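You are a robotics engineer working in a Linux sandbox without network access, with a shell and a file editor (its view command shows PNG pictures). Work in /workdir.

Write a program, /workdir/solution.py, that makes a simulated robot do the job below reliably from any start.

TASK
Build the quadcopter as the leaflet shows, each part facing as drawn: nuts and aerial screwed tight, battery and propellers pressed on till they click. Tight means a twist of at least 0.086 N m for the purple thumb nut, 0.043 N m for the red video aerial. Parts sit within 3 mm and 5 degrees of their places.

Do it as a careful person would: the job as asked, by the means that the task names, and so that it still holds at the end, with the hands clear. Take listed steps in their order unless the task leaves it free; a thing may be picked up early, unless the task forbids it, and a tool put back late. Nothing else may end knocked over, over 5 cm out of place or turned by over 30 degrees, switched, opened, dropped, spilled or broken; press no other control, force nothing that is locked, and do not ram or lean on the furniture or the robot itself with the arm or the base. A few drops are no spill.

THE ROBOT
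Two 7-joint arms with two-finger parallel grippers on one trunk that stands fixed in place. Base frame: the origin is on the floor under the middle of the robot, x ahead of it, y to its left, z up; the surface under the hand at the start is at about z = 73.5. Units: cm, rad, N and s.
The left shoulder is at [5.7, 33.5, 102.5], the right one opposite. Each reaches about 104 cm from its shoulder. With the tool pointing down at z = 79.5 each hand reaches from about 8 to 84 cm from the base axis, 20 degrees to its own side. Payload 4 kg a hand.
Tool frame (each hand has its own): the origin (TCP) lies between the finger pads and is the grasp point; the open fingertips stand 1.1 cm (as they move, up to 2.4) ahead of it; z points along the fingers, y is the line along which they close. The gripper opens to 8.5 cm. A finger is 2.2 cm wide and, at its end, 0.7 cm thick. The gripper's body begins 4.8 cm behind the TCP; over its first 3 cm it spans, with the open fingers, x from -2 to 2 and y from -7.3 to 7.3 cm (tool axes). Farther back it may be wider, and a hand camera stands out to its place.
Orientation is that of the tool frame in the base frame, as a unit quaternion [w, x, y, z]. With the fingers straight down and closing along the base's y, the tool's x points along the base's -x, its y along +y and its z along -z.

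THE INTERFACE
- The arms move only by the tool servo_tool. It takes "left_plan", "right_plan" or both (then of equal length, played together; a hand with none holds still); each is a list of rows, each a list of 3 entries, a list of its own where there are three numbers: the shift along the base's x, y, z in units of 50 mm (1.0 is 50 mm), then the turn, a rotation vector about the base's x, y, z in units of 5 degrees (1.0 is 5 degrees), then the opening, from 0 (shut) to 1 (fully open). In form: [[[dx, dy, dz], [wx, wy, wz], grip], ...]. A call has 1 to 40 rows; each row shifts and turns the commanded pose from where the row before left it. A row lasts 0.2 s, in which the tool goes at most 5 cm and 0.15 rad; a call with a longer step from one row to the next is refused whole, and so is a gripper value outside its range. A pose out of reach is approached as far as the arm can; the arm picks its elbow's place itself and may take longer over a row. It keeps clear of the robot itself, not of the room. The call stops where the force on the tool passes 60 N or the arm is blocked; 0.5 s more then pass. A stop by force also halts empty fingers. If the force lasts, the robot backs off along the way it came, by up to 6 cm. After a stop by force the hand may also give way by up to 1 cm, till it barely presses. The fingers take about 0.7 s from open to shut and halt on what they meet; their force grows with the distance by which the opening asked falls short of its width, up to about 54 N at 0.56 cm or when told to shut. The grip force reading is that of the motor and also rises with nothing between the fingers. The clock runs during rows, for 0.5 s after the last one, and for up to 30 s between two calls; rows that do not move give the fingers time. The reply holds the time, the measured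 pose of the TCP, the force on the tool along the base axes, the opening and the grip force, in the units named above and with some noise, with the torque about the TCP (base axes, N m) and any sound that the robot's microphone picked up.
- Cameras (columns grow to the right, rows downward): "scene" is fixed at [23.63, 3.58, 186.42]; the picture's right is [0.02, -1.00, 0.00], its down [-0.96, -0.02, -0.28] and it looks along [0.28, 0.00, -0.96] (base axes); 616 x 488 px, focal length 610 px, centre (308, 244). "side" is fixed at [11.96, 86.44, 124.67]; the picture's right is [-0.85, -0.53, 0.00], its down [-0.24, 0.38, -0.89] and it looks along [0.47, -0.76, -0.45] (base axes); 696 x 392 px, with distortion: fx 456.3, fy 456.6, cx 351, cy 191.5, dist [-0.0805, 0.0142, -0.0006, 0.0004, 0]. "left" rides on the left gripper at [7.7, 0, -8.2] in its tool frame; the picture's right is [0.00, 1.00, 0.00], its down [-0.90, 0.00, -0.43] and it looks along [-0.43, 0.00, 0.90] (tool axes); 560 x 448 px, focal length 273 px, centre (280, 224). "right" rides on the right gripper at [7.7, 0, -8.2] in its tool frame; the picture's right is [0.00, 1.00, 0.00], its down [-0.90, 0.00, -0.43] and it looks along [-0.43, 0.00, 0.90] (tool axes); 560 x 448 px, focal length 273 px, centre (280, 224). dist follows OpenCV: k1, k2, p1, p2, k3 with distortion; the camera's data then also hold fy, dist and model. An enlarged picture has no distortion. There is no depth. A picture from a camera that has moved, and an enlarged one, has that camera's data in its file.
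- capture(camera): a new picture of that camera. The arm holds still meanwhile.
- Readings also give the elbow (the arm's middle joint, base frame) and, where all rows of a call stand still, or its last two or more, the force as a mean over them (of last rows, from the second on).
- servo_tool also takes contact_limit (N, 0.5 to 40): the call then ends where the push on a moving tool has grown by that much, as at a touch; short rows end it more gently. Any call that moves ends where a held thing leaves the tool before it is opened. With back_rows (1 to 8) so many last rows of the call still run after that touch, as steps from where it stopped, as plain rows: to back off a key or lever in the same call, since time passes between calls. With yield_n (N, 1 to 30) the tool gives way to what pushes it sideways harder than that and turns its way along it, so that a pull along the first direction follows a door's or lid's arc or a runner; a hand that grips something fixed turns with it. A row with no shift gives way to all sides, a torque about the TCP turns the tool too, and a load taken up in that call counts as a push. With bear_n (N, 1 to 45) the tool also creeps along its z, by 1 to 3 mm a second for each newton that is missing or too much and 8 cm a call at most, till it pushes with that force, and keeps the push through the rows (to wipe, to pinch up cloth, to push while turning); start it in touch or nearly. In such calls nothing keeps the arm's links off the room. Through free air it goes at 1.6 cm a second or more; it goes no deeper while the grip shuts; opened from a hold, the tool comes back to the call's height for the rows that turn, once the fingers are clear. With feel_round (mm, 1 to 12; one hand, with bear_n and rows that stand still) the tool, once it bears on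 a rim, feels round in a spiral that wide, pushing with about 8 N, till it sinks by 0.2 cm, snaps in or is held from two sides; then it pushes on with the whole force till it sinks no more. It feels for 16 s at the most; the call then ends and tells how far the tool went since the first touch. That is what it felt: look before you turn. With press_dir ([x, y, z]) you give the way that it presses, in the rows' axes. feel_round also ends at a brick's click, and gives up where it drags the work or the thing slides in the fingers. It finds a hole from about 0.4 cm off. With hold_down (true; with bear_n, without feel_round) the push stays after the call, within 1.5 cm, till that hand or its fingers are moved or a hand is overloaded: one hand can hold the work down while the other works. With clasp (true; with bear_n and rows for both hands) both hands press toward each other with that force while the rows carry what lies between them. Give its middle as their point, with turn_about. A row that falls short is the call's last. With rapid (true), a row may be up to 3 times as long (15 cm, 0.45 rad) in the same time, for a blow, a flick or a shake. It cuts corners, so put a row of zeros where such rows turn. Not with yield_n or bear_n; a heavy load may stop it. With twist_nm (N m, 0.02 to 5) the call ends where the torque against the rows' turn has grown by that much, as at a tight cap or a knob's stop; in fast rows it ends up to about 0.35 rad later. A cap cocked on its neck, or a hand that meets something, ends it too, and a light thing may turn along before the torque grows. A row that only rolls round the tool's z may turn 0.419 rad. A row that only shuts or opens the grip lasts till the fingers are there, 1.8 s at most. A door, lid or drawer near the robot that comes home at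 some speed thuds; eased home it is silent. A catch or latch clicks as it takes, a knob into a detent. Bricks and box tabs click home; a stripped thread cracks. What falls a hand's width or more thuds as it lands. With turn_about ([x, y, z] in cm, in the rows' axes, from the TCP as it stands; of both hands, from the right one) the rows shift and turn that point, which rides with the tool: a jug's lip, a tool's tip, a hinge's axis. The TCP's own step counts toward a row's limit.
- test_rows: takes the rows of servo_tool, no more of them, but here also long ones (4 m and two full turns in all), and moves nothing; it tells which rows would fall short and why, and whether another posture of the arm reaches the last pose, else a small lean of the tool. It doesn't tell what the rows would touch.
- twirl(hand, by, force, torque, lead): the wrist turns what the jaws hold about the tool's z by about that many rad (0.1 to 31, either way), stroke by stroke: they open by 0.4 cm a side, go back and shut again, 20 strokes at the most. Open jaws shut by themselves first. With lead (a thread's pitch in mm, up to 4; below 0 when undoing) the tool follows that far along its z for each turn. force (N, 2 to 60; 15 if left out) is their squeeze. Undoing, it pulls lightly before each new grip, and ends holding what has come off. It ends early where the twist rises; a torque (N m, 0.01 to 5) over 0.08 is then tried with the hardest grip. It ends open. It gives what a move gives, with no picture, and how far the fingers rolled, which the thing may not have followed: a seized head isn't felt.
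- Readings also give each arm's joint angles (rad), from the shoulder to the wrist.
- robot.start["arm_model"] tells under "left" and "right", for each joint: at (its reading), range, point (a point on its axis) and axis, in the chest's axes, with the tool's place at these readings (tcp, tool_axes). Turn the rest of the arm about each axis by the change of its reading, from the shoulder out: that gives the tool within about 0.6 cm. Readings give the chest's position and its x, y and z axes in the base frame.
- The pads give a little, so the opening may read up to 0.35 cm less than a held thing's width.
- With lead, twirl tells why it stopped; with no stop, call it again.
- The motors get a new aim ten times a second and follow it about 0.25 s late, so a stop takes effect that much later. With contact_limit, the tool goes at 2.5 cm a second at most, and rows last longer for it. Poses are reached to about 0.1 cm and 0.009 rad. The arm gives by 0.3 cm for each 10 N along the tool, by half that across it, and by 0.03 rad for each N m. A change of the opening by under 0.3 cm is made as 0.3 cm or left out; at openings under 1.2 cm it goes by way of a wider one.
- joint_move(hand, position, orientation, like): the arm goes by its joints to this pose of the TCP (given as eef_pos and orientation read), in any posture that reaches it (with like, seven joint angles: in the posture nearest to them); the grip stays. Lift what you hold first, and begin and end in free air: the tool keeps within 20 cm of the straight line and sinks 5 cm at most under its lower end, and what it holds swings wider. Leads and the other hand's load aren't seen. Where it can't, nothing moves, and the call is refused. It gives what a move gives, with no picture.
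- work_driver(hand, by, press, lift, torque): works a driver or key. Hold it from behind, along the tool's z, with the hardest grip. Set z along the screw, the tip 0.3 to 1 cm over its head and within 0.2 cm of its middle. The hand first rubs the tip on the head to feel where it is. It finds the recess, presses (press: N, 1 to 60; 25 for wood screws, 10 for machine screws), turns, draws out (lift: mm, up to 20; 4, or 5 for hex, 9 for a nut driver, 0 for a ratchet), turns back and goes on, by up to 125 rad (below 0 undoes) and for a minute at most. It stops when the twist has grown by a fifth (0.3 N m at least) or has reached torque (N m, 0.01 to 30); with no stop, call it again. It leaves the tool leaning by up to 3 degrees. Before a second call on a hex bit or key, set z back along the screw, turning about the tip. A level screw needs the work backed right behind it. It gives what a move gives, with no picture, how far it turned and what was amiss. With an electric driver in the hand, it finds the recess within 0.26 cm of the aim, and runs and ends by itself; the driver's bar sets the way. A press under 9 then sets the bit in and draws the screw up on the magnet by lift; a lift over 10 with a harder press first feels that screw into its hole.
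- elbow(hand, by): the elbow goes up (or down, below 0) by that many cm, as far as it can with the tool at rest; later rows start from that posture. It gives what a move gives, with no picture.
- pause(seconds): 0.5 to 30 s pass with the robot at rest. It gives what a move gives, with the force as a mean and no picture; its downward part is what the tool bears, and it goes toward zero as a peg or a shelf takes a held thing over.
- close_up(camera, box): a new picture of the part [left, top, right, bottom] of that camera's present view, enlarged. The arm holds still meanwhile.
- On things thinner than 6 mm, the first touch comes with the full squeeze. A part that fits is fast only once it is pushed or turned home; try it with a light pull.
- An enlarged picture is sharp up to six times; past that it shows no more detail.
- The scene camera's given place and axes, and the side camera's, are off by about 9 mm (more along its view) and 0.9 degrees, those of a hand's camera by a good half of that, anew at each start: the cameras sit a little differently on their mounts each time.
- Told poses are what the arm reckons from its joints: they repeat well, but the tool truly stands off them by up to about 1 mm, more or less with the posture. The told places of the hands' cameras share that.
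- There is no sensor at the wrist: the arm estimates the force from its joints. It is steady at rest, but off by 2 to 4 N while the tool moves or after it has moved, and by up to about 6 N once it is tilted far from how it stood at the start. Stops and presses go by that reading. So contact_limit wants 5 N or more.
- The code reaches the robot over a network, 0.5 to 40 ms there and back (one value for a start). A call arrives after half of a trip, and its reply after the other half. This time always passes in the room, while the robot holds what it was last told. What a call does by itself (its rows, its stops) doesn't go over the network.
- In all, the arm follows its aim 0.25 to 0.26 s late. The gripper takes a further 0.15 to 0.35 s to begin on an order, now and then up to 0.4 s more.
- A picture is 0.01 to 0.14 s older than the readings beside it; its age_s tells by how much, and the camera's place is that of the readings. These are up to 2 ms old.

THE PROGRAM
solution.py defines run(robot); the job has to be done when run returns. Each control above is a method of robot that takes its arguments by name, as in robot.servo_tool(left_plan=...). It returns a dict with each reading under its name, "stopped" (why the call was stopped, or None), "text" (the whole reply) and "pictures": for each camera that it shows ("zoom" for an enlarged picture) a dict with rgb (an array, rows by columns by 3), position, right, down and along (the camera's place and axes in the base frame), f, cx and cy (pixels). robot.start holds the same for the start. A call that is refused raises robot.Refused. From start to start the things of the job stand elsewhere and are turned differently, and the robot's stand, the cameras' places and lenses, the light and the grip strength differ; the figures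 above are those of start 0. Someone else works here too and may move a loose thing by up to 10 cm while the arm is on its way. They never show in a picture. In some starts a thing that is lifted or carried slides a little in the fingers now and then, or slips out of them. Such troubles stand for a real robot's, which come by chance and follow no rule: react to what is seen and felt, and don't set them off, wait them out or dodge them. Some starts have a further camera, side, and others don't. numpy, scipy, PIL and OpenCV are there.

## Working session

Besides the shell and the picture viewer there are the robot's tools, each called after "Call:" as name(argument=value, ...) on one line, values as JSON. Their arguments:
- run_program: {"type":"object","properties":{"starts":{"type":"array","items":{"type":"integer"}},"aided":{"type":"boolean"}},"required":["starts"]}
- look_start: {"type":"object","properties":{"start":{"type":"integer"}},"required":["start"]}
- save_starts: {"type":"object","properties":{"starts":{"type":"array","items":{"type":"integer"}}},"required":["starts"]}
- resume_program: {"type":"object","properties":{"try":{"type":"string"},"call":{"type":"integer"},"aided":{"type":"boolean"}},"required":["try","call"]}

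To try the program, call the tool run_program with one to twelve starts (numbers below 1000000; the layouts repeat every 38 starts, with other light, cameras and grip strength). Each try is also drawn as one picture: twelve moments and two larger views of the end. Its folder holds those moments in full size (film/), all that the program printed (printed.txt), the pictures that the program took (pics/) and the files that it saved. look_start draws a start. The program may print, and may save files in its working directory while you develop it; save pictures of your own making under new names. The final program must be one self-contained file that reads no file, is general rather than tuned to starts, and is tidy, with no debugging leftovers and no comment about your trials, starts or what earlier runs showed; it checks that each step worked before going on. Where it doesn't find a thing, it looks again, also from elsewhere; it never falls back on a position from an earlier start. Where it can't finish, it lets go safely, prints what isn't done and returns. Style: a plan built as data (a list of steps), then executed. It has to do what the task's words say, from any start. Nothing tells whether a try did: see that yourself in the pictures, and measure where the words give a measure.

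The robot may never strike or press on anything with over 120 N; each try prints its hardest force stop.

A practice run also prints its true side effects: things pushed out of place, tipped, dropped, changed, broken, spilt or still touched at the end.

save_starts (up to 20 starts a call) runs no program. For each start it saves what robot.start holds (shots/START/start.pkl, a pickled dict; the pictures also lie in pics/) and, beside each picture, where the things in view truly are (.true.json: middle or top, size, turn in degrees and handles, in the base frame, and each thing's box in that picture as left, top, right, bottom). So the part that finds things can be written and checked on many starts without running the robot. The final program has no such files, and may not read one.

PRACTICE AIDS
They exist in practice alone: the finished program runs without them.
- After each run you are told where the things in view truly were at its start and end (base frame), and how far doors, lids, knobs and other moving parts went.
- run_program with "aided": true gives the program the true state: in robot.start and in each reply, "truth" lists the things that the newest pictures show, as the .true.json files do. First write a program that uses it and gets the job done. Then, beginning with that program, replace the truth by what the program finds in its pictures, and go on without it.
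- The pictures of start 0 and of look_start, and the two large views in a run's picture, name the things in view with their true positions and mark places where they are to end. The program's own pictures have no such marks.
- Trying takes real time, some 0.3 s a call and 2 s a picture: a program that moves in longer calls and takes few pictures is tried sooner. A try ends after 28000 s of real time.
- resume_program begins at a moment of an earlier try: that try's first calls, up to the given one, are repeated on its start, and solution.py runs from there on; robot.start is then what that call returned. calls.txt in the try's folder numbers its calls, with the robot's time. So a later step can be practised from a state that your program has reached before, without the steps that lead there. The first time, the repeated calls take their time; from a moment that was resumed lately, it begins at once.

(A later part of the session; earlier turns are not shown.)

```bash
cd /workdir; cat src/a_geom.py src/c_parts.py src/g_kinds.py src/h_bench.py
```

```text
from contextlib import suppress
from dataclasses import dataclass, replace
from functools import cached_property, lru_cache, partial
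from itertools import islice, product

import cv2
import numpy as np
from scipy import ndimage
from scipy.optimize import least_squares
from scipy.spatial import cKDTree
from scipy.spatial.transform import Rotation

# ----------------------------------------------------------------------------
# Geometry. Lengths are in cm, angles in degrees, poses are 4 x 4 matrices.
# ----------------------------------------------------------------------------

UP = np.array([0.0, 0.0, 1.0])


def pose(rotation=None, place=(0, 0, 0)):
    result = np.eye(4)
    if rotation is not None:
        result[:3, :3] = rotation
    result[:3, 3] = place
    return result


def shift(x=0.0, y=0.0, z=0.0):
    return pose(None, (x, y, z))


def turn(axis, degrees):
    return pose(Rotation.from_euler(axis, degrees, degrees=True).as_matrix())


def flat(x, y, yaw=0.0, z=0.0):
    return shift(x, y, z) @ turn("z", yaw)


def inverse(T):
    return pose(T[:3, :3].T, -T[:3, :3].T @ T[:3, 3])


def apply(T, points):
    return np.asarray(points, float) @ T[:3, :3].T + T[:3, 3]


def from_step(step):
    """The pose for a shift and a rotation vector (rad), six numbers."""
    return pose(Rotation.from_rotvec(step[3:]).as_matrix(), step[:3])


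def to_step(T):
    return np.r_[T[:3, 3], Rotation.from_matrix(T[:3, :3]).as_rotvec()]


def about(point, T):
    """The same motion, but about a point instead of the origin."""
    return shift(*point) @ T @ shift(*np.negative(point))


def yaw_of(T):
    return np.degrees(np.arctan2(T[1, 0], T[0, 0]))


def tilt_of(T):
    return np.degrees(np.arccos(np.clip(T[2, 2], -1, 1)))


def wrap(degrees, period=360.0):
    return (degrees + period / 2) % period - period / 2


def unit(v):
    v = np.asarray(v, float)
    return v / np.maximum(np.linalg.norm(v, axis=-1, keepdims=True), 1e-12)


def heading(degrees):
    return np.array([np.cos(np.radians(degrees)), np.sin(np.radians(degrees)), 0.0])


# ----------------------------------------------------------------------------
# The parts. Each has x toward the drone's nose, z up and z = 0 at its foot.
# ----------------------------------------------------------------------------

CORNERS = (45, 135, 225, 315)
POST, STUD, PIN, MOTOR = 2.157, 4.8, 6.4, 7.7
DECK, ROOF, BELL = 0.8, 3.8, 4.12


def plate(tab_end, z0, z1):
    body = [(8.0, 1.4), (7.3, 2.1), (-7.0, 2.1), (-7.7, 1.4), (-7.7, -1.4), (-7.0, -2.1), (7.3, -2.1), (8.0, -1.4)]
    return [prism(body, z0, z1, "black"), block(-2.6, 2.6, 3.3, z0, z1, "black"),
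            *around([block(3, tab_end, 1.1, z0, z1, "black")], CORNERS)]


def peg(x, radius, z0, z1, paint, cone=0.3):
    return lathe(x, 0, [(radius, z0), (radius, z1 - cone), (0.45 * radius, z1)], paint, 12)


def rails(x, half_length, z0, z1, angles):
    """Orange walls whose inner face, at x, is bevelled along the top."""
    rings = [[(a, b, z) for a, b in oblong(x + bevel, x + 0.32, -half_length, half_length)]
             for z, bevel in ((z0, 0), (z1 - 0.17, 0), (z1, 0.17))]
    return around([Solid(rings, "orange")], angles)


def bottom_plate():
    seat = rails(1.03, 1.55, DECK, 1.6, (0, 180)) + rails(1.23, 1.33, DECK, 1.6, (90, 270))
    pegs = [peg(STUD, 0.2, DECK, 5.38, "steel"), peg(PIN, 0.19, DECK, 1.6, "steel"), peg(POST, 0.14, DECK, 3.4, "brass")]
    return plate(7.1, 0.5, DECK) + around(pegs, CORNERS) + [wall.moved(shift(6.4)) for wall in seat]


def top_plate():
    return [*plate(5.7, 0, 0.28), *around([spot(STUD, 0, 0.24, 0.28, "unsure")], CORNERS),
            *rails(3.64, 1.2, 0.28, 0.97, (0, 180)), *rails(1.79, 1.6, 0.28, 1.28, (90, 270)),
            *[block(-3.2, -2.4, 0.26, 0.28, 0.29, "brass", y=y) for y in (-0.6, 0.6)],
            lathe(0, 0, [(0.56, 0.28), (0.56, 0.48)], "brass", 6).moved(flat(-6.4, 0, 30)),
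            peg(-6.4, 0.3, 0.48, 1.19, "brass", 0.2)]


def board(paint):
    return [block(-1.95, 1.95, 1.95, 0.72, 0.89, paint, 0.2),
            *around([spot(POST, 0, 0.18, 0.89), lathe(POST, 0, [(0.41, 0), (0.41, 0.72)], "steel", 12)], CORNERS),
            *[block(-1, 1, 0.25, z0, z1, paint, y=y) for y in (-1.7, 1.7)
              for z0, z1, paint in ((0.89, 1.11, "white"), (0.4, 0.72, "unsure"))]]


def driver_board():
    fins = [block(-1.06, 1.06, 0.095, 0.89, 1.13, "steel", y=0.362 * k) for k in range(-3, 4)]
    capacitor = lathe(0, 0, [(0.49, 1.95), (0.49, 3.6)], "yellow").moved(shift(z=0.66) @ turn("y", -90))
    return [*board("blue"), *fins, capacitor]


def controller():
    arrow = [block(-0.91, 0, 0.31, 1.15, 1.16, "white"), prism([(0, -0.81), (0.96, 0), (0, 0.81)], 1.15, 1.16, "white")]
    return [*board("purple"), block(-1.08, 1.08, 1.08, 0.89, 1.15, "black"), *arrow]


def drone_camera():
    lens = lathe(0, 0, [(0.685, 1.0), (0.685, 2.1), (0.585, 2.2)], "black")
    return [block(-1, 1, 1.2, 0, 2.45, "white", 0.22), lens.moved(shift(z=1.6) @ turn("y", 90))]


def motor_arm(paint):
    """The origin lies under the stud's hole, and x points toward the motor."""
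    windings = around([block(0.61, 1.0, 0.195, BELL, BELL + 0.01, "orange")], range(0, 360, 60))
    motor = [lathe(0, 0, [(1.13, 0), (1.6, 1.61), (1.6, 2.21)], paint),
             lathe(0, 0, [(1.35, 2.21), (1.35, 2.64)], "black"),
             lathe(0, 0, [(1.4, 2.64), (1.4, 3.74), (1.16, BELL)], "steel"),
             spot(0, 0, 1.16, BELL, "white"), peg(0, 0.255, BELL, 4.95, "steel"), *windings]
    return [block(-0.805, 0.805, 0.805, DECK, ROOF, paint, 0.22), spot(0, 0, 0.226, ROOF),
            block(0, 2.41, 0.805, DECK, 2.2, paint, 0.22), spot(PIN - STUD, 0, 0.226, 2.2),
            block(2.2, 6.7, 0.7, 0.99, 2.14, paint), block(2.2, 6.5, 0.267, 2.14, 2.31, "black"),
            *[block(x - 0.4, x + 0.4, 0.71, 1.26, 1.86, "black") for x in (3.3, 4.5, 5.7)],
            lathe(3.2, 0, [(0.5, 0), (0.5, 0.99)], paint, 12), *[solid.moved(shift(MOTOR)) for solid in motor]]


def thumb_nut():
    return [lathe(0, 0, [(0.77, 0), (0.77, 1.79)], "purple", 24), spot(0, 0, 0.23, 1.79), spot(0, 0, 0.23, -0.004)]


def aerial():
    return [lathe(0, 0, [(0.555, 0), (0.655, 0.1), (0.655, 1.6)], "brass"),
            lathe(0, 0, [(0.615, 1.6), (0.3, 2.17)], "black"), lathe(0, 0, [(0.3, 2.17), (0.3, 5.0)], "black"),
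            lathe(0, 0, [(0.43, 5.0), (0.895, 5.3), (0.895, 6.81), (0.59, 7.21)], "red")]


def battery():
    return [block(-2.7, 3.61, 1.755, 0, 2.97, "grey", 0.3), block(-3.61, -2.325, 1.76, 0, 2.975, "red", 0.3),
            block(-1.775, 3.26, 1.305, 2.97, 2.98, "white")]


def propeller(paint, hand):
    """The blades lean one way or the other, as hand is 1 or -1."""
    stations = [(0.6, 0.345, 0.21), (1.7, 0.58, 0.27), (2.9, 0.74, 0.26),
                (4.2, 0.68, 0.195), (5.6, 0.45, 0.1), (6.33, 0.12, 0.02)]
    rings = [[(x, side * half, 0.35 + side * hand * rise + skin) for side, skin in
              ((1, -0.03), (1, 0.03), (-1, 0.03), (-1, -0.03))] for x, half, rise in stations]
    blade = [Solid(rings[k:k + 2], paint) for k in range(5)]
    hub = lathe(0, 0, [(0.71, 0), (0.71, 1.62), (0.53, 1.95), (0.22, 2.2)], paint)
    return [hub, *around(blade, (0, 120, 240))]


def stand():
    return [block(-2, 2, 2, 0, 0.79, "steel", 0.4), block(-1.95, 1.95, 1.95, 0.79, 0.8, "grey", 0.35),
            peg(0, 0.28, 0.8, 1.5, "steel")]


def leaflet():
    """The origin lies at the middle of its foot, and it leans toward x."""
    return [block(0, 30.7, 21.5, -0.3, 0, "white").moved(shift(z=0.15) @ turn("y", -60)),
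            block(0.5, 20, 21.5, 0, 0.2, "unsure")]


def fingertip(width):
    """How far the fingertips stand ahead of the TCP at this opening."""
    return 2.4 - 5.715 * (1 - np.sqrt(1 - (width / 11.43 - 0.103) ** 2))


def gripper(width, margin=0.0):
    """The hand's outer form in the tool frame."""
    tip, half = fingertip(width), width / 2

    def taper(*sections):
        return Solid([[(x, y, z) for x, y in oblong(x0 - margin, x1 + margin, y0 - margin, y1 + margin)]
                      for z, x0, x1, y0, y1 in sections], "unsure")

    finger = [taper((tip - 3.8, -1.1, 1.1, half, half + 0.75), (tip + margin, -1.1, 1.1, half, half + 0.75)),
              taper((tip - 3.8, -0.8, 0.8, half + 0.5, half + 1.6), (tip - 0.5, -0.8, 0.8, half + 0.5, half + 1.4)),
              taper((-7.8, -2, 2, 0.3, 5.8 + 0.35 * half), (tip - 5.4, -2, 2, 0.75 * half, half + 3.3),
                    (tip - 3.8, -1.6, 1.6, half, half + 1.8))]
    return [*around(finger, (0, 180)), taper((-7.8, -2, 2, -4, 4), (-4.8, -2, 2, -4, 4))]


def wrist():
    """What lies behind the hand, in the tool frame: the wrist and its cameras."""
    return [lathe(0, 0, [(4.8, -36), (4.8, -7.8)], "unsure", 8), block(3, 10.8, 1.8, -12.3, -7.3, "unsure"),
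            block(-6.5, 0, 2.5, -12, -6.5, "unsure"), block(0, 8.5, 4.8, -21, -15, "unsure")]


# ----------------------------------------------------------------------------
# The kinds of thing on the table, and the plan.
# ----------------------------------------------------------------------------

UPRIGHT = np.eye(4)
ACROSS, ALONG, ENDWISE = ([axis, -axis] for axis in np.eye(3)[[1, 0, 2]])
ROUND = [heading(angle) for angle in range(0, 360, 15)]


@dataclass
class Grip:
    """A place for the jaws: its middle, its width, the lines to close along and how far below it the tips go."""
    point: tuple
    width: float
    lines: list
    depth: float
    drawback: float = 0.0

    def turned(self, angle):
        T = turn("z", angle)
        return replace(self, point=apply(T, self.point), lines=list(apply(T, self.lines)))

    def level_lines(self, T):
        """The lines that lie most nearly level when the part has this pose."""
        slopes = abs(np.array(self.lines) @ T[2, :3])
        return [line for line, slope in zip(self.lines, slopes) if slope < min(0.6, slopes.min() + 0.12)]


class Kind:
    """A kind of thing.

    The period is the turn about z after which it looks the same, 0 if it is round.
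    The rest is the way it lies on the table, unless it has fallen.
    """

    def __init__(self, name, solids, grips=(), period=360, rest=UPRIGHT):
        self.name, self.shape, self.grips, self.period, self.rest = name, Shape(solids), grips, period, rest
        low, high = self.shape.points.min(0), self.shape.points.max(0)
        self.bounds = Shape([prism(oblong(low[0], high[0], low[1], high[1]), low[2], high[2], "unsure")])
        self.spins = range(0, 360, period or 15)

    @cached_property
    def pattern(self):
        return Pattern(self.shape, self.rest, self.period or 1 if tilt_of(self.rest) < 5 else 360)

    @cached_property
    def silhouettes(self):
        return Silhouettes(self.shape)

    @cached_property
    def cloud(self):
        return self.shape.surface(0.35 if self.shape.radius < 20 else 1.2)


def end_grips(z):
    return [Grip((x, 0, z), 4.2, ACROSS, 0.4, 1.5) for x in (-5.9, 6.1)]


# The first grip of each kind is the usual one; those with a great drawback are for parts that have fallen.
ARM_GRIPS = [Grip((2.0, 0, 1.7), 1.61, ACROSS, 0.65), Grip((4.6, 0, 1.6), 1.42, ACROSS, 0.65, 0.3),
             Grip((MOTOR, 0, 3.2), 2.8, ROUND, 0.6, 0.6), Grip((0, 0, 3.5), 1.61, ALONG, 0.6, 1.5)]
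PROPELLER_GRIPS = [Grip((0, 0, 1.3), 1.42, ROUND, 0.5),
                   *[Grip((3.1, 0, 0.35), 1.48, ACROSS, 0.8, 3.0).turned(angle) for angle in (0, 120, 240)]]
BOARD_GRIPS = [Grip((0, 0, 0.8), 3.9, ACROSS, 0.5), Grip((0, 0, 0.45), 3.9, ACROSS, 0.5, 1.5)]

LEAFLET = Kind("leaflet", leaflet())
BOTTOM = Kind("bottom plate", bottom_plate(), [Grip((0, 0, 0.65), 6.6, ACROSS, 0.4), *end_grips(0.65)])
TOP = Kind("top plate", top_plate(),
           [Grip((0, 0, 0.9), 4.22, ACROSS, 0.42), Grip((0, 0, 0.8), 7.92, ALONG, 0.35, 1.0), *end_grips(0.14)])
YELLOW_PROPELLER = Kind("yellow propeller", propeller("yellow", 1), PROPELLER_GRIPS, 120)
BLUE_PROPELLER = Kind("blue propeller", propeller("blue", -1), PROPELLER_GRIPS, 120)
BATTERY = Kind("battery", battery(), [Grip((0, 0, 2.1), 3.51, ACROSS, 0.75), Grip((0, 0, 2.1), 7.22, ALONG, 0.8, 0.6),
                                      Grip((0, 0, 1.5), 3.51, ACROSS, 0.6, 1.5), Grip((0, 0, 1.5), 2.97, ENDWISE, 0.6, 1.5)])
RED_ARM = Kind("red arm", motor_arm("red"), ARM_GRIPS)
WHITE_ARM = Kind("white arm", motor_arm("white"), ARM_GRIPS)
DRIVER = Kind("driver board", driver_board(), BOARD_GRIPS)
CONTROLLER = Kind("flight controller", controller(), [*BOARD_GRIPS, Grip((0, 0, 0.8), 3.9, ALONG, 0.5, 0.3)])
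AERIAL = Kind("aerial", aerial(), [Grip((0, 0, 6.05), 1.79, ROUND, 0.8), Grip((0, 0, 3.6), 7.21, ENDWISE, 0.6, 0.8),
                                   Grip((0, 0, 0.9), 1.31, ROUND, 0.5, 1.5)], 0, shift(z=0.65) @ turn("y", 87.4))
STAND = Kind("stand", stand(), period=90)
CAMERA = Kind("camera", drone_camera(), [Grip((0, 0, 1.7), 2.4, ACROSS, 0.65), Grip((0, 0, 1.2), 2.4, ACROSS, 0.5, 1.5),
                                         Grip((0.6, 0, 1.6), 3.2, ALONG, 0.5, 1.5), Grip((0, 0, 1.22), 2.45, ENDWISE, 0.5, 1.5)])
NUT = Kind("thumb nut", thumb_nut(), [Grip((0, 0, 1.45), 1.54, ROUND, 0.37), Grip((0, 0, 0.9), 1.54, ROUND, 0.4, 1.5),
                                      Grip((0, 0, 0.9), 1.79, ENDWISE, 0.4, 1.5)], 0)

# What to look for and how many, the things that are hardest to mistake first.
INVENTORY = [(LEAFLET, 1), (BOTTOM, 1), (TOP, 1), (YELLOW_PROPELLER, 2), (BLUE_PROPELLER, 2), (BATTERY, 1),
             (RED_ARM, 2), (WHITE_ARM, 2), (DRIVER, 1), (CONTROLLER, 1), (AERIAL, 1), (STAND, 1), (CAMERA, 1), (NUT, 4)]
EARLY = (DRIVER, CONTROLLER, CAMERA)


@dataclass
class Step:
    """A part goes onto its seat, a pose on the host.

    It is free from lead cm above the seat, and slides down to stop cm above it. From there it
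    is screwed or pressed home. Once snug, a screw is tightened by a turn under a push (N).
    """
    name: str
    kind: Kind
    host: str
    seat: np.ndarray
    lead: float
    stop: float = 0.0
    fastening: str = "none"
    tightening: float = 0.0
    push: float = 0.0


BASE = "bottom plate"
QUARTERS = {"front left": 45, "front right": -45, "rear left": 135, "rear right": -135}
PLAN = [
    Step("driver board", DRIVER, BASE, shift(z=0.91), 2.5),
    Step("flight controller", CONTROLLER, BASE, shift(z=1.86), 1.55),
    Step("camera", CAMERA, BASE, shift(6.4, 0, 0.89), 0.75),
    *[Step(f"{quarter} arm", RED_ARM if "front" in quarter else WHITE_ARM, BASE,
           turn("z", angle) @ shift(STUD, 0, 0.04), 4.55) for quarter, angle in QUARTERS.items()],
    Step("top plate", TOP, BASE, shift(z=ROOF + 0.04), 1.55),
    *[Step(f"{quarter} nut", NUT, BASE, turn("z", angle) @ shift(STUD, 0, ROOF + 0.33), 1.25, 0.41, "screw", 56, 15)
      for quarter, angle in QUARTERS.items()],
    Step("aerial", AERIAL, "top plate", shift(-6.4, 0, 0.52), 0.7, 0.2, "screw", 16, 7),
    Step("battery", BATTERY, "top plate", shift(z=0.38), 0.9, 0.13, "press"),
    *[Step(f"{quarter} propeller", BLUE_PROPELLER if quarter in ("front left", "rear right") else YELLOW_PROPELLER,
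           f"{quarter} arm", shift(MOTOR, 0, BELL + 0.07), 0.8, 0.14, "press") for quarter in QUARTERS],
]


def place_in_drone(step):
    """A step's seat in the frame of the bottom plate."""
    host = [other for other in PLAN if other.name == step.host]
    return place_in_drone(host[0]) @ step.seat if host else step.seat


# ----------------------------------------------------------------------------
# The bench: where everything is, and where there is room.
# ----------------------------------------------------------------------------

ON_TABLE = (1.5, 1.5, 0.01, 0.03, 0.03, 20)


class Part:
    """A thing with its pose, None while that is not known; a mounted part rides on the base."""

    def __init__(self, kind):
        self.kind, self.shape = kind, kind.shape
        self.base, self.placed = None, None

    @property
    def pose(self):
        if self.base is None:
            return self.placed
        return None if self.base.pose is None else self.base.pose @ self.placed

    @pose.setter
    def pose(self, T):
        self.placed = T if self.base is None else inverse(self.base.pose) @ T

    def ride_on(self, base):
        T, self.base = self.pose, base
        self.pose = T

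    @property
    def middle(self):
        return apply(self.pose, self.shape.middle)

    @property
    def cloud(self):
        return apply(self.pose, self.kind.cloud)


class Bench:
    def __init__(self):
        self.parts = [Part(kind) for kind, count in INVENTORY for _ in range(count)]
        self.leaflet, self.base = self.parts[:2]
        self.built = {BASE: self.base}
        self.drone = self.whole = BOTTOM
        self.table, self.floor = None, None

    def known(self, but=()):
        return [part for part in self.parts if part.pose is not None and part not in but]

    def loose(self):
        return [part for part in self.known([self.base]) if part.kind.grips and part.base is None]

    def perched(self):
        """The part that is on the drone but not yet mounted, if any."""
        return next((part for part in self.parts if part.base and part not in self.built.values()), None)

    def near(self, place, distance, but=()):
        return [part for part in self.known(but) if np.linalg.norm(part.middle - place) < distance + part.shape.radius]

    def scene(self, place, distance, but=()):
        return [(part.shape, part.pose) for part in self.near(place, distance, but)]

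    def remodel(self):
        """Put together how the drone looks as far as it is built, and how with all that is on it."""
        def joined(parts):
            return Kind("drone", [*BOTTOM.shape.solids,
                                  *(solid.moved(part.placed) for part in parts if part.base for solid in part.shape.solids)])
        self.drone = joined(self.built.values())
        self.whole = joined(self.parts) if self.perched() else self.drone

    def looks_of(self, part):
        return self.whole if part is self.base else part.kind

    def pieces_of(self, part):
        return [other for other in self.parts if part in (other, other.base)]

    def missing(self):
        return [part for part in self.parts if part.base is None and part.pose is None]

    def room(self, form, T, but=(), within=3.0):
        """The least gap between a shape and the things around it; the leaflet is given a wide berth."""
        gap = within
        for part in self.near(apply(T, form.middle), form.radius + within, but):
            berth = 1.0 if part.kind is LEAFLET else 0.0
            gap = min(gap, form.gap(apply(inverse(T) @ part.pose, part.kind.cloud), gap + berth) - berth)
        return gap

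    def neighbours(self, form, T, within, but=()):
        """The loose parts that come near a shape, the nearest first."""
        gaps = {part: form.gap(apply(inverse(T), part.cloud), within) for part in self.loose() if part not in but}
        return sorted((part for part in gaps if gaps[part] < within), key=gaps.get)

    def confirm(self, views):
        """Measure the things anew where they were thought to be, and forget those that aren't there."""
        for part in [self.base, *self.loose()]:
            if part.pose is not None:
                merit, T = self.trial(views, self.looks_of(part), part.pose, 1.0)
                part.pose = T if merit > (0.2 if part is self.base else 0.35) else None

    def identify(self, views, wanted):
        """Find the wanted parts in the views, among the things that are not yet accounted for."""
        for part in wanted:
            part.pose = None
        screen = None if self.leaflet.pose is None else apply(self.leaflet.pose, LEAFLET.shape.points)
        chart = Chart(views, self.table, screen)
        taken = chart.covered(np.concatenate([np.zeros((1, 3))] + [part.cloud for part in self.known([self.leaflet])]), 0.35)
        for kind in dict.fromkeys(map(self.looks_of, wanted)):
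            missing = [part for part in wanted if self.looks_of(part) is kind]
            proposals = chart.matches(kind.pattern, taken, len(missing) + 5)
            trials = [self.trial(views, kind, guess, score) for score, guess in proposals]
            for score, T in sorted(trials, key=lambda trial: -trial[0]):
                if missing and score > 0.25 and taken[chart.cells(apply(T, kind.cloud))].mean() < 0.55:
                    missing.pop().pose = T
                    taken |= chart.covered(apply(T, kind.cloud), 0.35)

    def trial(self, views, kind, guess, score):
        """Fit a proposal to the views that show it best; its merit and its pose."""
        def merit(view):
            shown = view.inside(view.project(apply(guess, kind.shape.points))).mean()
            return shown - 0.5 * abs(unit(view.eye - guess[:3, 3])[2] - 0.87)
        outcomes = []
        for view in sorted(views, key=merit)[-3:]:
            if merit(view) > max(map(merit, views)) - 0.3:
                found = fit([view], kind.shape, guess, [self.floor], ON_TABLE, 1.0)
                outcomes.append((np.sqrt(score) * found.score * likeness(view, kind.shape, found.pose), found.pose))
        return max(outcomes, key=lambda outcome: outcome[0])
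```

```bash
cd /workdir; cat src/i_choose.py src/j_move.py src/z_run.py
```

```text
# ----------------------------------------------------------------------------
# Choosing: grasps, places to set things down, and the place to build.
# ----------------------------------------------------------------------------

LEANS = (0, 12, -12, 24, -24, 35, -35, 45, -45, 52, -52)
LEAST_ROOM = 0.12
STAND_OFF = shift(z=-4.5)
RAKE_OPENING, RAKE_LENGTH = 0.8, 8.0


@dataclass
class Transfer:
    """A way to take a part somewhere; the hold is the tool's pose in the part's frame."""
    part: Part
    hand: Hand
    grip: Grip
    hold: np.ndarray
    opening: float
    goal: np.ndarray
    cost: float


def lean_of(T):
    return np.degrees(np.arccos(np.clip(-T[..., 2, 2], -1, 1)))


def holds_on(grips, T, leans):
    """The grips, tool poses (in the part's frame) and drawbacks with which a part can be taken up.

    A leaning finger dips one corner, so it holds the part near that corner, and deeper if it can.
    """
    for grip in grips:
        point = apply(T, grip.point)
        for across in (T[:3, :3] @ line for line in grip.level_lines(T)):
            ahead = unit(np.cross(across, UP))
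            frame = inverse(T) @ pose(np.column_stack([ahead, across, np.cross(ahead, across)]), point)
            deepest = point[2] - TABLE - 0.2 - abs(across[2]) * (grip.width / 2 + 1.5)
            for lean in leans:
                sine, cosine = np.sin(np.radians(lean)), np.cos(np.radians(lean))
                aside = np.clip(sine, -0.5, 0.5)
                for depth in {min(deepest, grip.depth + more) for more in ((0, 0.6) if lean else (0,))}:
                    beyond = (depth - (1.1 - abs(aside)) * abs(sine)) / cosine
                    if beyond > -0.05:
                        hold = frame @ turn("y", -lean) @ DOWN @ shift(-aside, 0, beyond - fingertip(grip.width))
                        yield grip, hold, grip.drawback + max(0, 0.35 - beyond)


def room_to_grip(bench, part, T, grip, hold, opening):
    """The least gap around the hand, open and shut, when it is at a part in this pose."""
    tool, gap = T @ hold, 1.0
    for width in (opening, grip.width + 0.3):
        form = form_of_hand(width)
        heights = apply(tool, form.points)[:, 2] - TABLE
        if heights.min() < 0.1 or heights[form.points[:, 2] < -3].min() < 0.8:
            return -1.0
        if form.gap(apply(inverse(hold), part.kind.cloud), 0.1) < 0.03:
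            return -1.0
        gap = bench.room(form, tool, [part], gap)
    return gap


def best_transfer(bench, hands, part, start, goals, straight):
    """The cheapest way to take a part from a pose to one of the goals, or None.

    If it is to go straight onto the drone, the tool has to point down, best with its camera over the drone.
    """
    grips = [grip for grip in part.kind.grips if grip.drawback <= 1 or not straight]
    holds = list(holds_on(grips, start, (0,) if straight else LEANS))
    if not holds or not len(goals):
        return None
    grips, in_part, drawbacks = map(np.array, zip(*holds))
    picks, places = start @ in_part, np.array(goals)[:, None] @ in_part
    turning = np.arccos(np.clip(((places[..., :3, :3] * picks[:, :3, :3]).sum((-1, -2)) - 1) / 2, -1, 1))
    awkward = (drawbacks + 0.05 * turning + (lean_of(picks) + lean_of(places)) / 80
               + np.where(lean_of(places) > (2 if straight else 62), np.inf, 0))
    inward = (bench.base.pose[:3, 3] - goals[0][:3, 3]) * (1, 1, 0)
    if straight and np.linalg.norm(inward) > 3:
        awkward += 0.02 * (np.linalg.norm(inward) - places[..., :3, 0] @ inward)
    strains = np.array([np.broadcast_arrays(*(np.maximum(hand.strain(T), hand.strain(T @ STAND_OFF)) for T in (picks, places)))
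                        for hand in hands])
    costs = awkward + np.where(strains.max(1) > 1, np.inf, 0.5 * (strains ** 2).sum(1))

    @lru_cache(None)
    def room_at_start(k):
        grip, hold = grips[k], in_part[k]
        openings = [min(FULL_OPENING, grip.width + more) for more in (1.5, 0.8)]
        rooms = [room_to_grip(bench, part, start, grip, hold, opening) for opening in openings]
        return (rooms[0], openings[0]) if rooms[0] >= min(0.5, rooms[1]) else (rooms[1], openings[1])

    best = None
    for index in np.argsort(costs, axis=None)[:3000]:
        h, g, k = np.unravel_index(index, costs.shape)
        if costs[h, g, k] >= (best.cost - 0.05 if best else np.inf):
            break
        grip, hold, (room, opening) = grips[k], in_part[k], room_at_start(k)
        if room > LEAST_ROOM:
            room = min(room, room_to_grip(bench, part, goals[g], grip, hold, grip.width + 0.7))
            cost = costs[h, g, k] + max(0, 0.6 - room)
            if room > LEAST_ROOM and (best is None or cost < best.cost):
                best = Transfer(part, hands[h], grip, hold, opening, goals[g], cost)
    return best


def gap_to_drone(sites, points):
    """How far points lie from the finished drone's arms and body, for sites given as (x, y, yaw)."""
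    sites = np.asarray(sites, float)
    local = (points[:, :2] @ [1, 1j] - (sites[..., :2] @ [1, 1j])[..., None]) * np.exp(-1j * np.radians(sites[..., 2:] + 45))
    along, aside = np.maximum(abs(local.real), abs(local.imag)), np.minimum(abs(local.real), abs(local.imag))
    return np.minimum(np.hypot(np.maximum(along - STUD - MOTOR, 0), aside) - 1.6, abs(local) - 8.2)


def in_the_way(sites, part, T):
    """Whether a loose part in this pose hampers the building, or could no longer be taken up."""
    grip = apply(T, [part.kind.grips[0].point])
    wide_berth = 8.0 if part.kind.period == 120 else 4.0
    return ((gap_to_drone(sites, apply(T, part.kind.cloud[::25])).min(-1) < 1.5)
            | (gap_to_drone(sites, grip)[..., 0] < wide_berth))


def best_site(bench, hands):
    """Where to build, as (x, y, yaw): where the fewest things have to be moved beforehand."""
    here = (*bench.base.pose[:2, 3], yaw_of(bench.base.pose))
    sites = np.array([here, *product(range(36, 72, 2), range(-30, 31, 2), here[2] + np.arange(-45, 45, 15))])
    moved = np.arange(len(sites)) > 0
    motors = (sites[:, :2] @ [1, 1j])[:, None] + (STUD + MOTOR) * np.exp(1j * np.radians(sites[:, 2:] + CORNERS))
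    motors = np.stack([motors.real, motors.imag], -1)
    shoulders = np.array([hand.shoulder[:2] for hand in hands])
    to_motors = np.linalg.norm(motors - shoulders[:, None, None], axis=-1)
    to_middle = np.linalg.norm(sites[:, :2] - shoulders[:, None], axis=-1)
    reaches_motors = (to_motors.max(-1) < 69) & (to_motors.min(-1) > 30)
    reaches_body = (to_middle < 61) & (to_middle > 37)

    cost = moved * (1.0 + 0.01 * np.linalg.norm(sites[:, :2] - here[:2], axis=1) + 0.001 * abs(sites[:, 2] - here[2]))
    takes = np.linalg.norm(here[:2] - shoulders, axis=1) < 73
    cost += moved * ~(takes[:, None] & (to_middle < 69)).any(0)
    cost += 0.05 * np.maximum(0, to_middle.min(0) - 55)
    cost += 50 * ((to_motors.min(0).max(-1) > 68) | ~reaches_body.any(0) | (inland(bench.table, motors).min(-1) < 5))
    for part in bench.known([bench.base]):
        if part.kind is LEAFLET:
            cost += 50 * (gap_to_drone(sites, part.cloud[part.cloud[:, 2] < TABLE + 1]).min(-1) < 6)
        elif part.kind is STAND:
            cost += 50 * (gap_to_drone(sites, part.cloud[::25]).min(-1) < 2)
        else:
            takes = np.linalg.norm(part.middle[:2] - shoulders, axis=1) < 70
            delivers = takes[:, None] & (reaches_motors if part.kind.period == 120 else reaches_body)
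            hampers = in_the_way(sites, part, part.pose) & (moved | (part.kind not in EARLY))
            cost += np.maximum(hampers, 0.8 * ~delivers.any(0))
    return sites[cost.argmin()]


def free_spots(bench, hands, part, site):
    """Places with room for a part at any yaw, the best first."""
    spots = np.array(list(product(range(28, 80, 2), range(-56, 57, 2))), float)
    size = np.linalg.norm(part.kind.cloud[:, :2] - part.shape.middle[:2], axis=1).max()
    others = np.concatenate([other.cloud[::8] for other in bench.known([part])])
    room = cKDTree(others[others[:, 2] < TABLE + 8, :2]).query(spots)[0] - size
    clear = gap_to_drone(site, spots) > max(size + 2, 8.5 if part.kind.period == 120 else 5)
    reach = np.array([np.linalg.norm(spots - hand.shoulder[:2], axis=1) for hand in hands])
    cost = (0.3 * np.maximum(0, 6 - room) + 0.03 * np.linalg.norm(spots - part.middle[:2], axis=1)
            + 0.1 * np.maximum(0, abs(reach - 51).min(0) - 11))
    order = [k for k in np.argsort(cost) if clear[k] and room[k] > 1.5 and inland(bench.table, spots[k]) > size + 3]
    chosen = []
    for spot in spots[order]:
        if all(np.linalg.norm(spot - other) > 5 for other in chosen):
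            chosen.append(spot)
    return chosen


def resting(kind, spot, rest=UPRIGHT):
    """The poses of a part at rest on a spot."""
    foot = np.r_[apply(rest, kind.shape.middle)[:2], apply(rest, kind.shape.points)[:, 2].min() * (tilt_of(rest) > 1)]
    return [flat(*spot, yaw, TABLE) @ shift(*-foot) @ rest for yaw in range(0, 360, 15)]


def tippings(part, tilt):
    """The ways to tilt a part by so much from upright that, let go of on the table, it falls back."""
    lines = {tuple(line.round(3)) for grip in part.kind.grips for line in grip.level_lines(part.pose) if line[2] == 0}
    for line in map(unit, sorted(lines)):
        T = from_step(np.r_[0, 0, 0, np.radians(tilt) * line])
        points = apply(T, part.shape.points)
        overhang = apply(T, part.kind.cloud.mean(0)) - points[points[:, 2].argmin()]
        if np.cross(overhang, UP) @ line > 0.12:
            yield T


def best_relay(bench, hands, part, site, seats):
    """A way to set a part down upright on a free spot from which it can go to its seat, or else toward that."""
    def transfer(start, spot, rests=(UPRIGHT,)):
        return best_transfer(bench, hands, part, start, [T for rest in rests for T in resting(part.kind, spot, rest)], False)

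    spots = free_spots(bench, hands, part, site)
    options = (transfer(part.pose, spot) for spot in spots)
    options = list(islice((way for way in options if way and best_transfer(bench, hands, part, way.goal, seats, True)), 3))
    if options:
        return options[np.argmin([option.cost + 0.1 * k for k, option in enumerate(options)])]
    middle = np.mean([hand.shoulder[:2] for hand in hands], 0) + (42, 0)
    spots = sorted(spots, key=lambda spot: np.linalg.norm(spot - middle))[:8]
    for tilt, spot in product([0, *range(10, int(tilt_of(part.pose)) - 50, 10)], spots):
        option = transfer(part.pose, spot, tippings(part, tilt) if tilt else [UPRIGHT])
        if option:
            return option
    for spot in spots:
        goals = resting(part.kind, spot, pose(part.pose[:3, :3]))[::2]
        option = best_transfer(bench, hands, part, part.pose, [T for T in goals if transfer(T, spot)] or goals, False)
        if option:
            return option
    return None


def can_be_taken(bench, hands, part, T):
    return best_transfer(bench, hands, part, T, [T], False) is not None


def best_rake(bench, hands, part):
    """A way to draw a part over the table with the fingertips, as (hand, first tool pose, shift), or None."""
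    form, cloud = form_of_hand(RAKE_OPENING), part.cloud
    options = []
    for hand, turned, lean, aside in product(hands, np.arange(-180, 180, 22.5), (0, 24, -24, 40, -40), (0, 1.5, -1.5)):
        outward = np.degrees(np.arctan2(*(part.middle - hand.shoulder)[1::-1])) + turned
        tool = tool_at(part.middle + aside * heading(outward + 90), outward + 180 * (lean < 0), lean)
        tool = shift(z=max(TABLE, cloud[:, 2].min()) + 0.25 - apply(tool, form.points)[:, 2].min()) @ tool
        while hand.strain(tool) < 2 and form.gap(apply(inverse(tool), cloud), 0.5) < 0.5:
            tool = shift(*0.5 * heading(outward)) @ tool
        way = -RAKE_LENGTH * heading(outward)
        if hand.strain(tool) < 0.95 and inland(bench.table, part.middle + way) > part.shape.radius:
            options.append((hand.strain(tool) + abs(turned) / 60 + abs(aside) / 4, hand, tool, way))
    for _, hand, tool, way in sorted(options, key=lambda option: option[0]):
        stages = [shift(*share * way) for share in np.linspace(0, 1, 6)]
        if (all(bench.room(form, stage @ tool, [part]) > 0.2 for stage in stages)
                and all(bench.room(part.shape, stage @ part.pose, [part]) > 0 for stage in stages[3:])):
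            return hand, tool, way
    return None


def best_berth(bench, hand, site):
    """Where to put a load down again: where it came from, if that was on the table, or else on a free spot."""
    part, origin = hand.load, hand.origin
    if apply(origin, part.shape.points)[:, 2].min() < TABLE + 0.3 and bench.room(part.shape, origin, [part]) > 0.3:
        return origin
    goals = [resting(part.kind, spot, pose(origin[:3, :3]))[0] for spot in free_spots(bench, [hand], part, site)[:6]]
    return min(goals, key=lambda T: hand.strain(T @ inverse(hand.load_pose)), default=origin)


# ----------------------------------------------------------------------------
# Moving through free air.
# ----------------------------------------------------------------------------

RISES = (0, 0.7, 1.5, 2.5, 3.5, 5, 6.5, 8, 12, 17, 24)


class Mover:
    def __init__(self, robot):
        readings = dict(robot.start)
        self.hands = [Hand(robot, name, readings) for name in ("left", "right")]
        self.bench = Bench()

    def park(self, hand):
        if not hand.parked:
            self.cross(hand, tool_at((38, 54 * hand.side, TABLE + 32), 90 * hand.side))
            hand.parked = True

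    def head_for(self, hand, goal):
        """Move to a pose in free air, or as near as the arm can, with the other hand out of the way."""
        self.park(self.hands[hand is self.hands[0]])
        hand.parked = False
        self.cross(hand, goal)

    def travel(self, hand, goal):
        self.head_for(hand, goal)
        if hand.miss(goal) > 0.4:
            hand.go(goal)
        if hand.miss(goal) > 0.4:
            hand.shunned.append((goal, 2.0))
            raise Trouble(f"the {hand.name} hand fell short of its pose")

    def cross(self, hand, goal):
        """Move to a pose over all that lies between. A load is kept low, so that it can't fall far."""
        forms = [(form_of_hand(max(hand.width, hand.opening)), UPRIGHT)]
        route = [hand.tool, *hand.route(hand.tool, goal, 0.5)]
        if hand.load:
            forms.append((hand.load.kind.bounds, hand.load_pose))
            route = [shift(z=min(hand.tool[2, 3], goal[2, 3]) - T[2, 3]) @ T for T in route]

        def is_clear(T):
            return all(apply(T @ held, form.points)[:, 2].min() > TABLE + 1.0
                       and self.bench.room(form, T @ held, [hand.load], 1.2) >= 1.2 for form, held in forms)

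        rises = [next((rise for rise in RISES if is_clear(shift(z=rise) @ T)), RISES[-1]) for T in route]
        heights = np.where(rises, [T[2, 3] + rise for T, rise in zip(route, rises)], 0)
        route = [shift(z=max(0, z - T[2, 3])) @ T for T, z in zip(route, ndimage.maximum_filter1d(heights, 7))]
        arrived = hand.go(*route[:-1:2], route[-1], goal)
        self.check_load(hand)
        if not arrived:
            raise Trouble(f"the {hand.name} hand was stopped on its way")

    def check_load(self, hand):
        part = hand.load
        if part and hand.width < 0.3:
            part.ride_on(None)
            hand.load, part.pose = None, None
            raise Trouble(f"the {part.kind.name} slipped out of the fingers")
        if part and hand.width < hand.grip.width - 0.45:
            hand.grip = replace(hand.grip, width=hand.width)
            raise Trouble(f"the {part.kind.name} has shifted in the fingers")


# ----------------------------------------------------------------------------
# The job.
# ----------------------------------------------------------------------------

ATTEMPTS = 8


def persist(action, remedy):
    """Try an action, with the remedy after each failure; whether it worked in the end."""
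    for attempt in range(ATTEMPTS):
        try:
            if attempt:
                remedy()
            action()
            return True
        except Exception as trouble:
            report(trouble)
    return False


def report(trouble):
    print(f"Trouble: {trouble}.")


def run(robot):
    builder = Builder(robot)
    jobs = [("finding the parts", builder.survey, builder.stand_clear),
            ("clearing a place to build", builder.prepare_site, builder.recover),
            *[(f"mounting the {step.name}", partial(builder.mount, step), builder.recover) for step in PLAN]]
    while jobs and persist(*jobs[0][1:]):
        jobs.pop(0)
    persist(builder.stand_clear, builder.stand_clear)
    print("Not done: " + ", ".join(name for name, *_ in jobs) if jobs else "The quadcopter is built.")
```

```bash
cd /workdir; cat src/k_look.py src/l_handle.py
```

```text
# ----------------------------------------------------------------------------
# Looking, with the hands' cameras.
# ----------------------------------------------------------------------------

SURVEY_HEIGHT = TABLE + 38.5
CALIBRATION_VIEWS = [(-130, 0, 19), (-90, 22, 22), (-45, 0, 19), (45, 0, 19), (90, -10, 27), (130, 0, 19)]
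OUTWARD, INWARD = [(55, 5, 90), (55, 30, 90)], [(55, 56, -90), (55, 30, -90)]
ASLANT = [(29, 40, 0), (31, 12, 0), (58, 7, 30), (64, 30, 45), (60, 42, 180), (56, 12, 165)]
FREE, HELD, SLID = (1, 1, 1, 4, 4, 8), (0.1, 0.1, 0.03, 1, 1, 1), (0.3, 0.05, 0.5, 1, 8, 8)
PINCHED = (1.5, 1.5, 0.03, 0.3, 0.3, 20)
LOOSELY_SEATED, THREADED = (0.1, 0.1, 0.4, 3, 3, 5), (0.04, 0.04, 0.4, 0.7, 0.7, 1)
SLIDES = [UPRIGHT, shift(z=0.6), *(turn(axis, angle) for axis in "yz" for angle in (7, -7))]
SURE = 0.48


class Observer(Mover):
    def sweep(self, hand, stations):
        views = []
        hand.opening = FULL_OPENING
        for x, y, yaw in stations:
            self.head_for(hand, tool_at((x, y * hand.side, SURVEY_HEIGHT), yaw * hand.side))
            views += [hand.shoot((middle, 0.45), 0.5) for middle in (0.25, 0.75)]
        return views

    def survey(self):
        """Look the table over from both sides, calibrating the cameras in between."""
        for hand in self.hands:
            hand.unwind(SURVEY_HEIGHT)
        outward = {hand: self.sweep(hand, OUTWARD) for hand in self.hands}
        views = sum(outward.values(), [])
        self.take_stock(views)
        for hand in self.hands[::-1]:
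            self.calibrate(hand)
            for view in outward[hand]:
                view.camera = view.told @ hand.correction
            views += self.sweep(hand, INWARD)
        self.take_stock(views)
        self.find_missing(views)

    def take_stock(self, views):
        bench = self.bench
        bench.table = Chart(views).tabletop()
        bench.floor = floor_around(bench.table), UPRIGHT
        bench.identify(views, [bench.leaflet])
        bench.identify(views, bench.parts[1:])

    def review(self):
        """Look the table over again, since something is not as it was thought to be."""
        views = []
        for hand in self.hands:
            self.park(self.hands[hand is self.hands[0]])
            hand.unwind(SURVEY_HEIGHT)
            views += self.sweep(hand, INWARD + OUTWARD)
        self.bench.remodel()
        self.bench.confirm(views)
        self.seek(views)
        self.find_missing(views)

    def find_missing(self, views):
        """Look from further sides for what the views did not show."""
        for hand in self.hands:
            if self.bench.missing():
                views = views + self.sweep(hand, ASLANT)
                self.seek(views)

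    def seek(self, views):
        """Seek what is missing, first as it usually lies and then any way up, and examine what turns up."""
        bench = self.bench
        missing = bench.missing()
        if missing:
            bench.identify(views, missing)
        for part in (part for part in missing if part.kind.grips):
            if part.pose is not None:
                self.examine(part)
            if part.pose is None:
                for part.pose in rummage(views, bench.looks_of(part), bench.scene(UP, np.inf), bench.table)[:2]:
                    if self.examine(part):
                        break

    def examine(self, part):
        """Look at a part's place from all round to see just how it lies; whether it is there."""
        bench, kind = self.bench, self.bench.looks_of(part)
        middle, views = part.middle, []
        hand = min(self.hands, key=lambda hand: abs(np.linalg.norm((middle - hand.shoulder)[:2]) - 50))
        hand.opening = FULL_OPENING
        for roll in (-140, -70, 0, 70, 140):
            facing = hand.bearing(tool_at(middle, 0)) + 180 + roll
            for lean, distance in ((10, 23), (0, 26), (25, 30), (-15, 26), (30, 42), (0, 40)):
                T = hand.aimed_at(middle, facing, lean, distance)
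                if hand.strain(T) < 0.9 and bench.room(form_of_hand(FULL_OPENING), T) > 2.5:
                    self.head_for(hand, T)
                    views.append(hand.shoot_at([middle], kind.shape.radius + 2))
                    break
        scene = bench.scene(middle, kind.shape.radius + 12, bench.pieces_of(part))
        if views:
            part.pose = pin_down(views, kind, [*rummage(views, kind, scene, bench.table), part.pose], [*scene, bench.floor])
        return part.pose is not None

    def calibrate(self, hand):
        """Look at one part from all round, and correct the camera's mount till the views agree."""
        def tour(part):
            facing = hand.bearing(tool_at(part.middle, 0)) + 180
            return np.array([hand.aimed_at(part.middle, facing + roll, lean, distance)
                             for roll, lean, distance in CALIBRATION_VIEWS])

        def drawback(part):
            room = min(self.bench.room(form_of_hand(FULL_OPENING), T) for T in tour(part))
            return hand.strain(tour(part)).max() + (room < 3) + 0.3 * (part.shape.radius < 4) + 0.2 * (part.kind.period == 120)

        targets = [part for part in self.bench.known() if part.kind.grips and part.kind.period]
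        for part in sorted(targets, key=drawback)[:4]:
            sightings = []
            for T in tour(part):
                self.head_for(hand, T)
                view = hand.shoot_at(part.cloud, 1.5)
                around_it = self.surroundings(hand, view, part)
                found = fit([view], part.shape, part.pose, around_it, (2, 2, 0.3, 0.3, 0.3, 10), 2.0)
                found = fit([view], part.shape, found.pose, around_it, FREE, 0.4)
                if found.score > 0.5:
                    sightings.append((view, found.pose))
            if len(sightings) >= 5 and hand.calibrate(sightings, part.shape) < 0.07:
                return
        raise Trouble(f"the {hand.name} camera could not be calibrated")

    def surroundings(self, hand, view, *but):
        """What else may show near some parts: the hand itself, its load and their neighbours."""
        scene = self.bench.scene(but[0].middle, but[0].shape.radius + 3, [*but, hand.load, self.bench.leaflet])
        scene += [(view.fingers, view.tool), self.bench.floor]
        if hand.load and hand.load not in but:
            scene.append((hand.load.shape, view.tool @ hand.load_pose))
        return scene

    def spot(self, hand, part):
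        """Measure a part that should lie about where it was last seen."""
        view = hand.shoot_at(part.cloud, 1.2)
        around_it = self.surroundings(hand, view, part)
        guesses = [part.pose @ turn("z", spin) for spin in ((0, 90, 180, 270) if part.kind is CONTROLLER else (0,))]
        fits = [fit([view], part.shape, guess, around_it, ON_TABLE, 0.8) for guess in guesses]
        merits = [found.score * likeness(view, part.shape, found.pose, around_it) for found in fits]
        if max(merits) < 0.4:
            part.pose = None
            raise Trouble(f"the {part.kind.name} is not where it was")
        part.pose = fits[np.argmax(merits)].pose

    def measure_grasp(self, hand, part, grip):
        """Measure a part that the fingers have just shut on, which may have turned it; its pose in the hand."""
        view = hand.shoot_at(part.cloud, 0.8)
        point = apply(part.pose, grip.point)
        guesses = [about(point, turn("z", angle)) @ part.pose for angle in (0, 6, -6, 12, -12, 18, -18, 24, -24)]
        found = best_fit(view, part.shape, guesses, self.surroundings(hand, view, part), PINCHED, 0.4)
        return inverse(view.tool) @ found.pose if found.score > SURE else None

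    def measure_load(self, hand, view):
        """Measure how the load sits in the fingers. It may have turned a little, but not slid."""
        part = hand.load
        part.pose = view.tool @ hand.load_pose
        point = apply(hand.load_pose, hand.grip.point)
        around_it = self.surroundings(hand, view, part)
        found = fit([view], part.shape, part.pose, around_it, HELD, 0.3, view.tool)
        if found.score < 0.7 or apart(part.shape, part.pose, found.pose) > 0.12:
            guesses = [view.tool @ about(point, slide) @ hand.load_pose for slide in SLIDES]
            slid = best_fit(view, part.shape, guesses, around_it, SLID, 0.6, view.tool, max(0.75, found.score))
            found = slid if slid.score > found.score else found
        load_pose = inverse(view.tool) @ found.pose
        if found.score < SURE or np.linalg.norm(apply(load_pose, hand.grip.point) - point) > 0.2:
            raise Trouble(f"the {part.kind.name} has slid in the fingers")
        part.pose, hand.load_pose = found.pose, load_pose

    def measure_drone(self, hand, view, span):
        bench = self.bench
        point = hand.tool[:3, 3]
        guesses = [about(point, turn("z", angle)) @ bench.base.pose for angle in (0, -3, 3, -6, 6, -9, -12, -16, -20)]
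        around_it = self.surroundings(hand, view, *bench.built.values())
        found = best_fit(view, bench.drone.shape, guesses, around_it, ON_TABLE, span)
        if found.score < SURE:
            raise Trouble("the drone is not where it was")
        bench.base.pose = found.pose

    def measure_host(self, hand, view, host, span):
        """Measure the drone, and then the part of it that is to take another, as that has some play."""
        self.measure_drone(hand, view, span)
        if host is not self.bench.base:
            around_it = self.surroundings(hand, view, host)
            host.pose = fit([view], host.shape, host.pose, around_it, (0.1, 0.1, 0.01, 0.03, 0.03, 1), 0.2).pose


# ----------------------------------------------------------------------------
# Handling: taking parts up and setting them down.
# ----------------------------------------------------------------------------

MOST_MOVES = 12


class Handler(Observer):
    site = None

    def approach(self, transfer):
        transfer.hand.opening = min(FULL_OPENING, transfer.grip.width + 2.5)
        self.travel(transfer.hand, transfer.part.pose @ transfer.hold @ STAND_OFF)

    def grasp(self, transfer):
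        part, hand, grip = transfer.part, transfer.hand, transfer.grip
        tool, load_pose = part.pose @ transfer.hold, None
        hand.opening = transfer.opening
        hand.go(tool @ shift(z=-3.5), tool @ shift(z=-2.5))
        if hand.go(tool, contact_limit=8):
            hand.set_opening(0)
            if abs(hand.width + 0.1 - grip.width) < 0.35:
                load_pose = self.measure_grasp(hand, part, grip)
        if load_pose is None:
            hand.shunned.append((tool, 0.9))
            hand.set_opening(max(transfer.opening, hand.width))
            hand.go(tool @ shift(z=-5))
            if part.base is None:
                part.pose = None
            raise Trouble(f"the fingers did not get hold of the {part.kind.name}")
        part.pose = hand.tool @ load_pose
        hand.load, hand.grip, hand.load_pose, hand.origin = part, grip, load_pose, part.pose

    def take(self, transfer):
        """Take up a part as planned; False if it lies so differently that it has to be planned anew."""
        part, hand, planned = transfer.part, transfer.hand, transfer.part.pose
        self.approach(transfer)
        self.spot(hand, part)
        if not part.kind.period:
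            part.pose = part.pose @ turn("z", yaw_of(inverse(part.pose) @ planned))
        if apart(part.shape, planned, part.pose) > 0.8:
            return False
        self.grasp(transfer)
        hand.slide(1.5 * UP)
        self.check_load(hand)
        return True

    def lower(self, hand, goal, force=8):
        """Lower the load toward a pose till it touches; how high above that pose it is then."""
        hand.go(shift(z=hand.tool[2, 3] - (goal @ inverse(hand.load_pose))[2, 3]) @ goal @ inverse(hand.load_pose))
        hand.slide(-(self.height_over(hand, goal) + 1.0) * UP, 0.2, contact_limit=force)
        self.check_load(hand)
        return self.height_over(hand, goal)

    def height_over(self, hand, goal):
        return (hand.tool @ hand.load_pose)[2, 3] - goal[2, 3]

    def release(self, hand, play=0.7):
        if hand.load:
            hand.load.pose, hand.load = hand.tool @ hand.load_pose, None
            hand.set_opening(hand.grip.width + play)
        hand.go(hand.tool @ STAND_OFF)

    def set_down(self, hand, goal):
        part = hand.load
        self.travel(hand, shift(z=1.2) @ goal @ inverse(hand.load_pose))
        self.measure_load(hand, hand.shoot_at(apply(hand.tool @ hand.load_pose, part.shape.points)))
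        hand.go(shift(z=0.8) @ goal @ inverse(hand.load_pose))
        if self.lower(hand, goal, 6) > 0.35:
            raise Trouble(f"the {part.kind.name} met something where it was to be set down")
        self.release(hand)
        part.pose = goal
        if tilt_of(goal) < 5:
            return self.spot(hand, part)
        hand.slide(-6 * hand.tool[:3, 2])
        if not self.examine(part):
            raise Trouble(f"the {part.kind.name} is not where it was set down")

    def let_go(self, hand):
        """Put back what the hand holds, and raise the hand."""
        if hand.load and hand.load.base is None:
            hand.slide(1.5 * UP)
            self.check_load(hand)
            part, goal = hand.load, best_berth(self.bench, hand, self.site)
            self.head_for(hand, shift(z=2.5) @ goal @ inverse(hand.load_pose))
            self.lower(hand, goal, 6)
            self.release(hand, 1.4)
            part.pose = goal
        if hand.load:
            self.release(hand)
        for _ in range(3):
            if hand.tool[2, 3] < TABLE + 17:
                hand.slide((TABLE + 18 - hand.tool[2, 3]) * UP)

    def carry(self, part, choose):
        """Move a part as the choice has it, choosing anew if it is found elsewhere."""
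        for _ in range(4):
            transfer = choose()
            if transfer is None:
                raise Trouble(f"there is no way to take the {part.kind.name}")
            if self.take(transfer):
                return self.set_down(transfer.hand, transfer.goal)
        raise Trouble(f"the {part.kind.name} keeps moving")

    def rake(self, part):
        """Draw a part over the table with the fingertips, to where it may be taken."""
        for measured in (False, True):
            choice = best_rake(self.bench, self.hands, part)
            if choice is None:
                raise Trouble(f"there is no way to take the {part.kind.name}")
            hand, tool, way = choice
            hand.opening = RAKE_OPENING
            self.travel(hand, shift(z=4) @ tool)
            if not measured:
                self.spot(hand, part)
        if hand.go(tool, contact_limit=6):
            hand.slide(way, 0.5, contact_limit=10)
        hand.slide(8 * UP)
        self.review()

    def move_aside(self, part):
        """Set a part down in a better place. If it can't be taken, move a neighbour instead, or rake it."""
        bench = self.bench
        for mover in [part, *bench.neighbours(part.shape, part.pose, 4.0, [part])]:
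            if can_be_taken(bench, self.hands, mover, mover.pose):
                step = next(step for step in PLAN if step.kind is mover.kind and step.name not in bench.built)
                seats = [flat(*self.site, TABLE) @ place_in_drone(step) @ turn("z", spin) for spin in mover.kind.spins]
                return self.carry(mover, lambda: best_relay(bench, self.hands, mover, self.site, seats))
        self.rake(part)

    def prepare_site(self):
        """Choose where to build, clear that place and bring the bottom plate there."""
        bench = self.bench
        if bench.base.pose is None:
            raise Trouble(f"the {BASE} was not found")
        self.site = best_site(bench, self.hands)
        goal = flat(*self.site, TABLE)
        moved = apart(BOTTOM.shape, goal, bench.base.pose) > 0.5
        for _ in range(MOST_MOVES):
            hampering = [part for part in bench.loose()
                         if in_the_way(self.site, part, part.pose) and (moved or part.kind not in EARLY)]
            if moved and not hampering and not can_be_taken(bench, self.hands, bench.base, bench.base.pose):
                hampering = bench.neighbours(BOTTOM.shape, bench.base.pose, 4.0)
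            if not hampering:
                break
            self.move_aside(hampering[0])
        if moved:
            self.carry(bench.base, lambda: best_transfer(bench, self.hands, bench.base, bench.base.pose, [goal], False))
```

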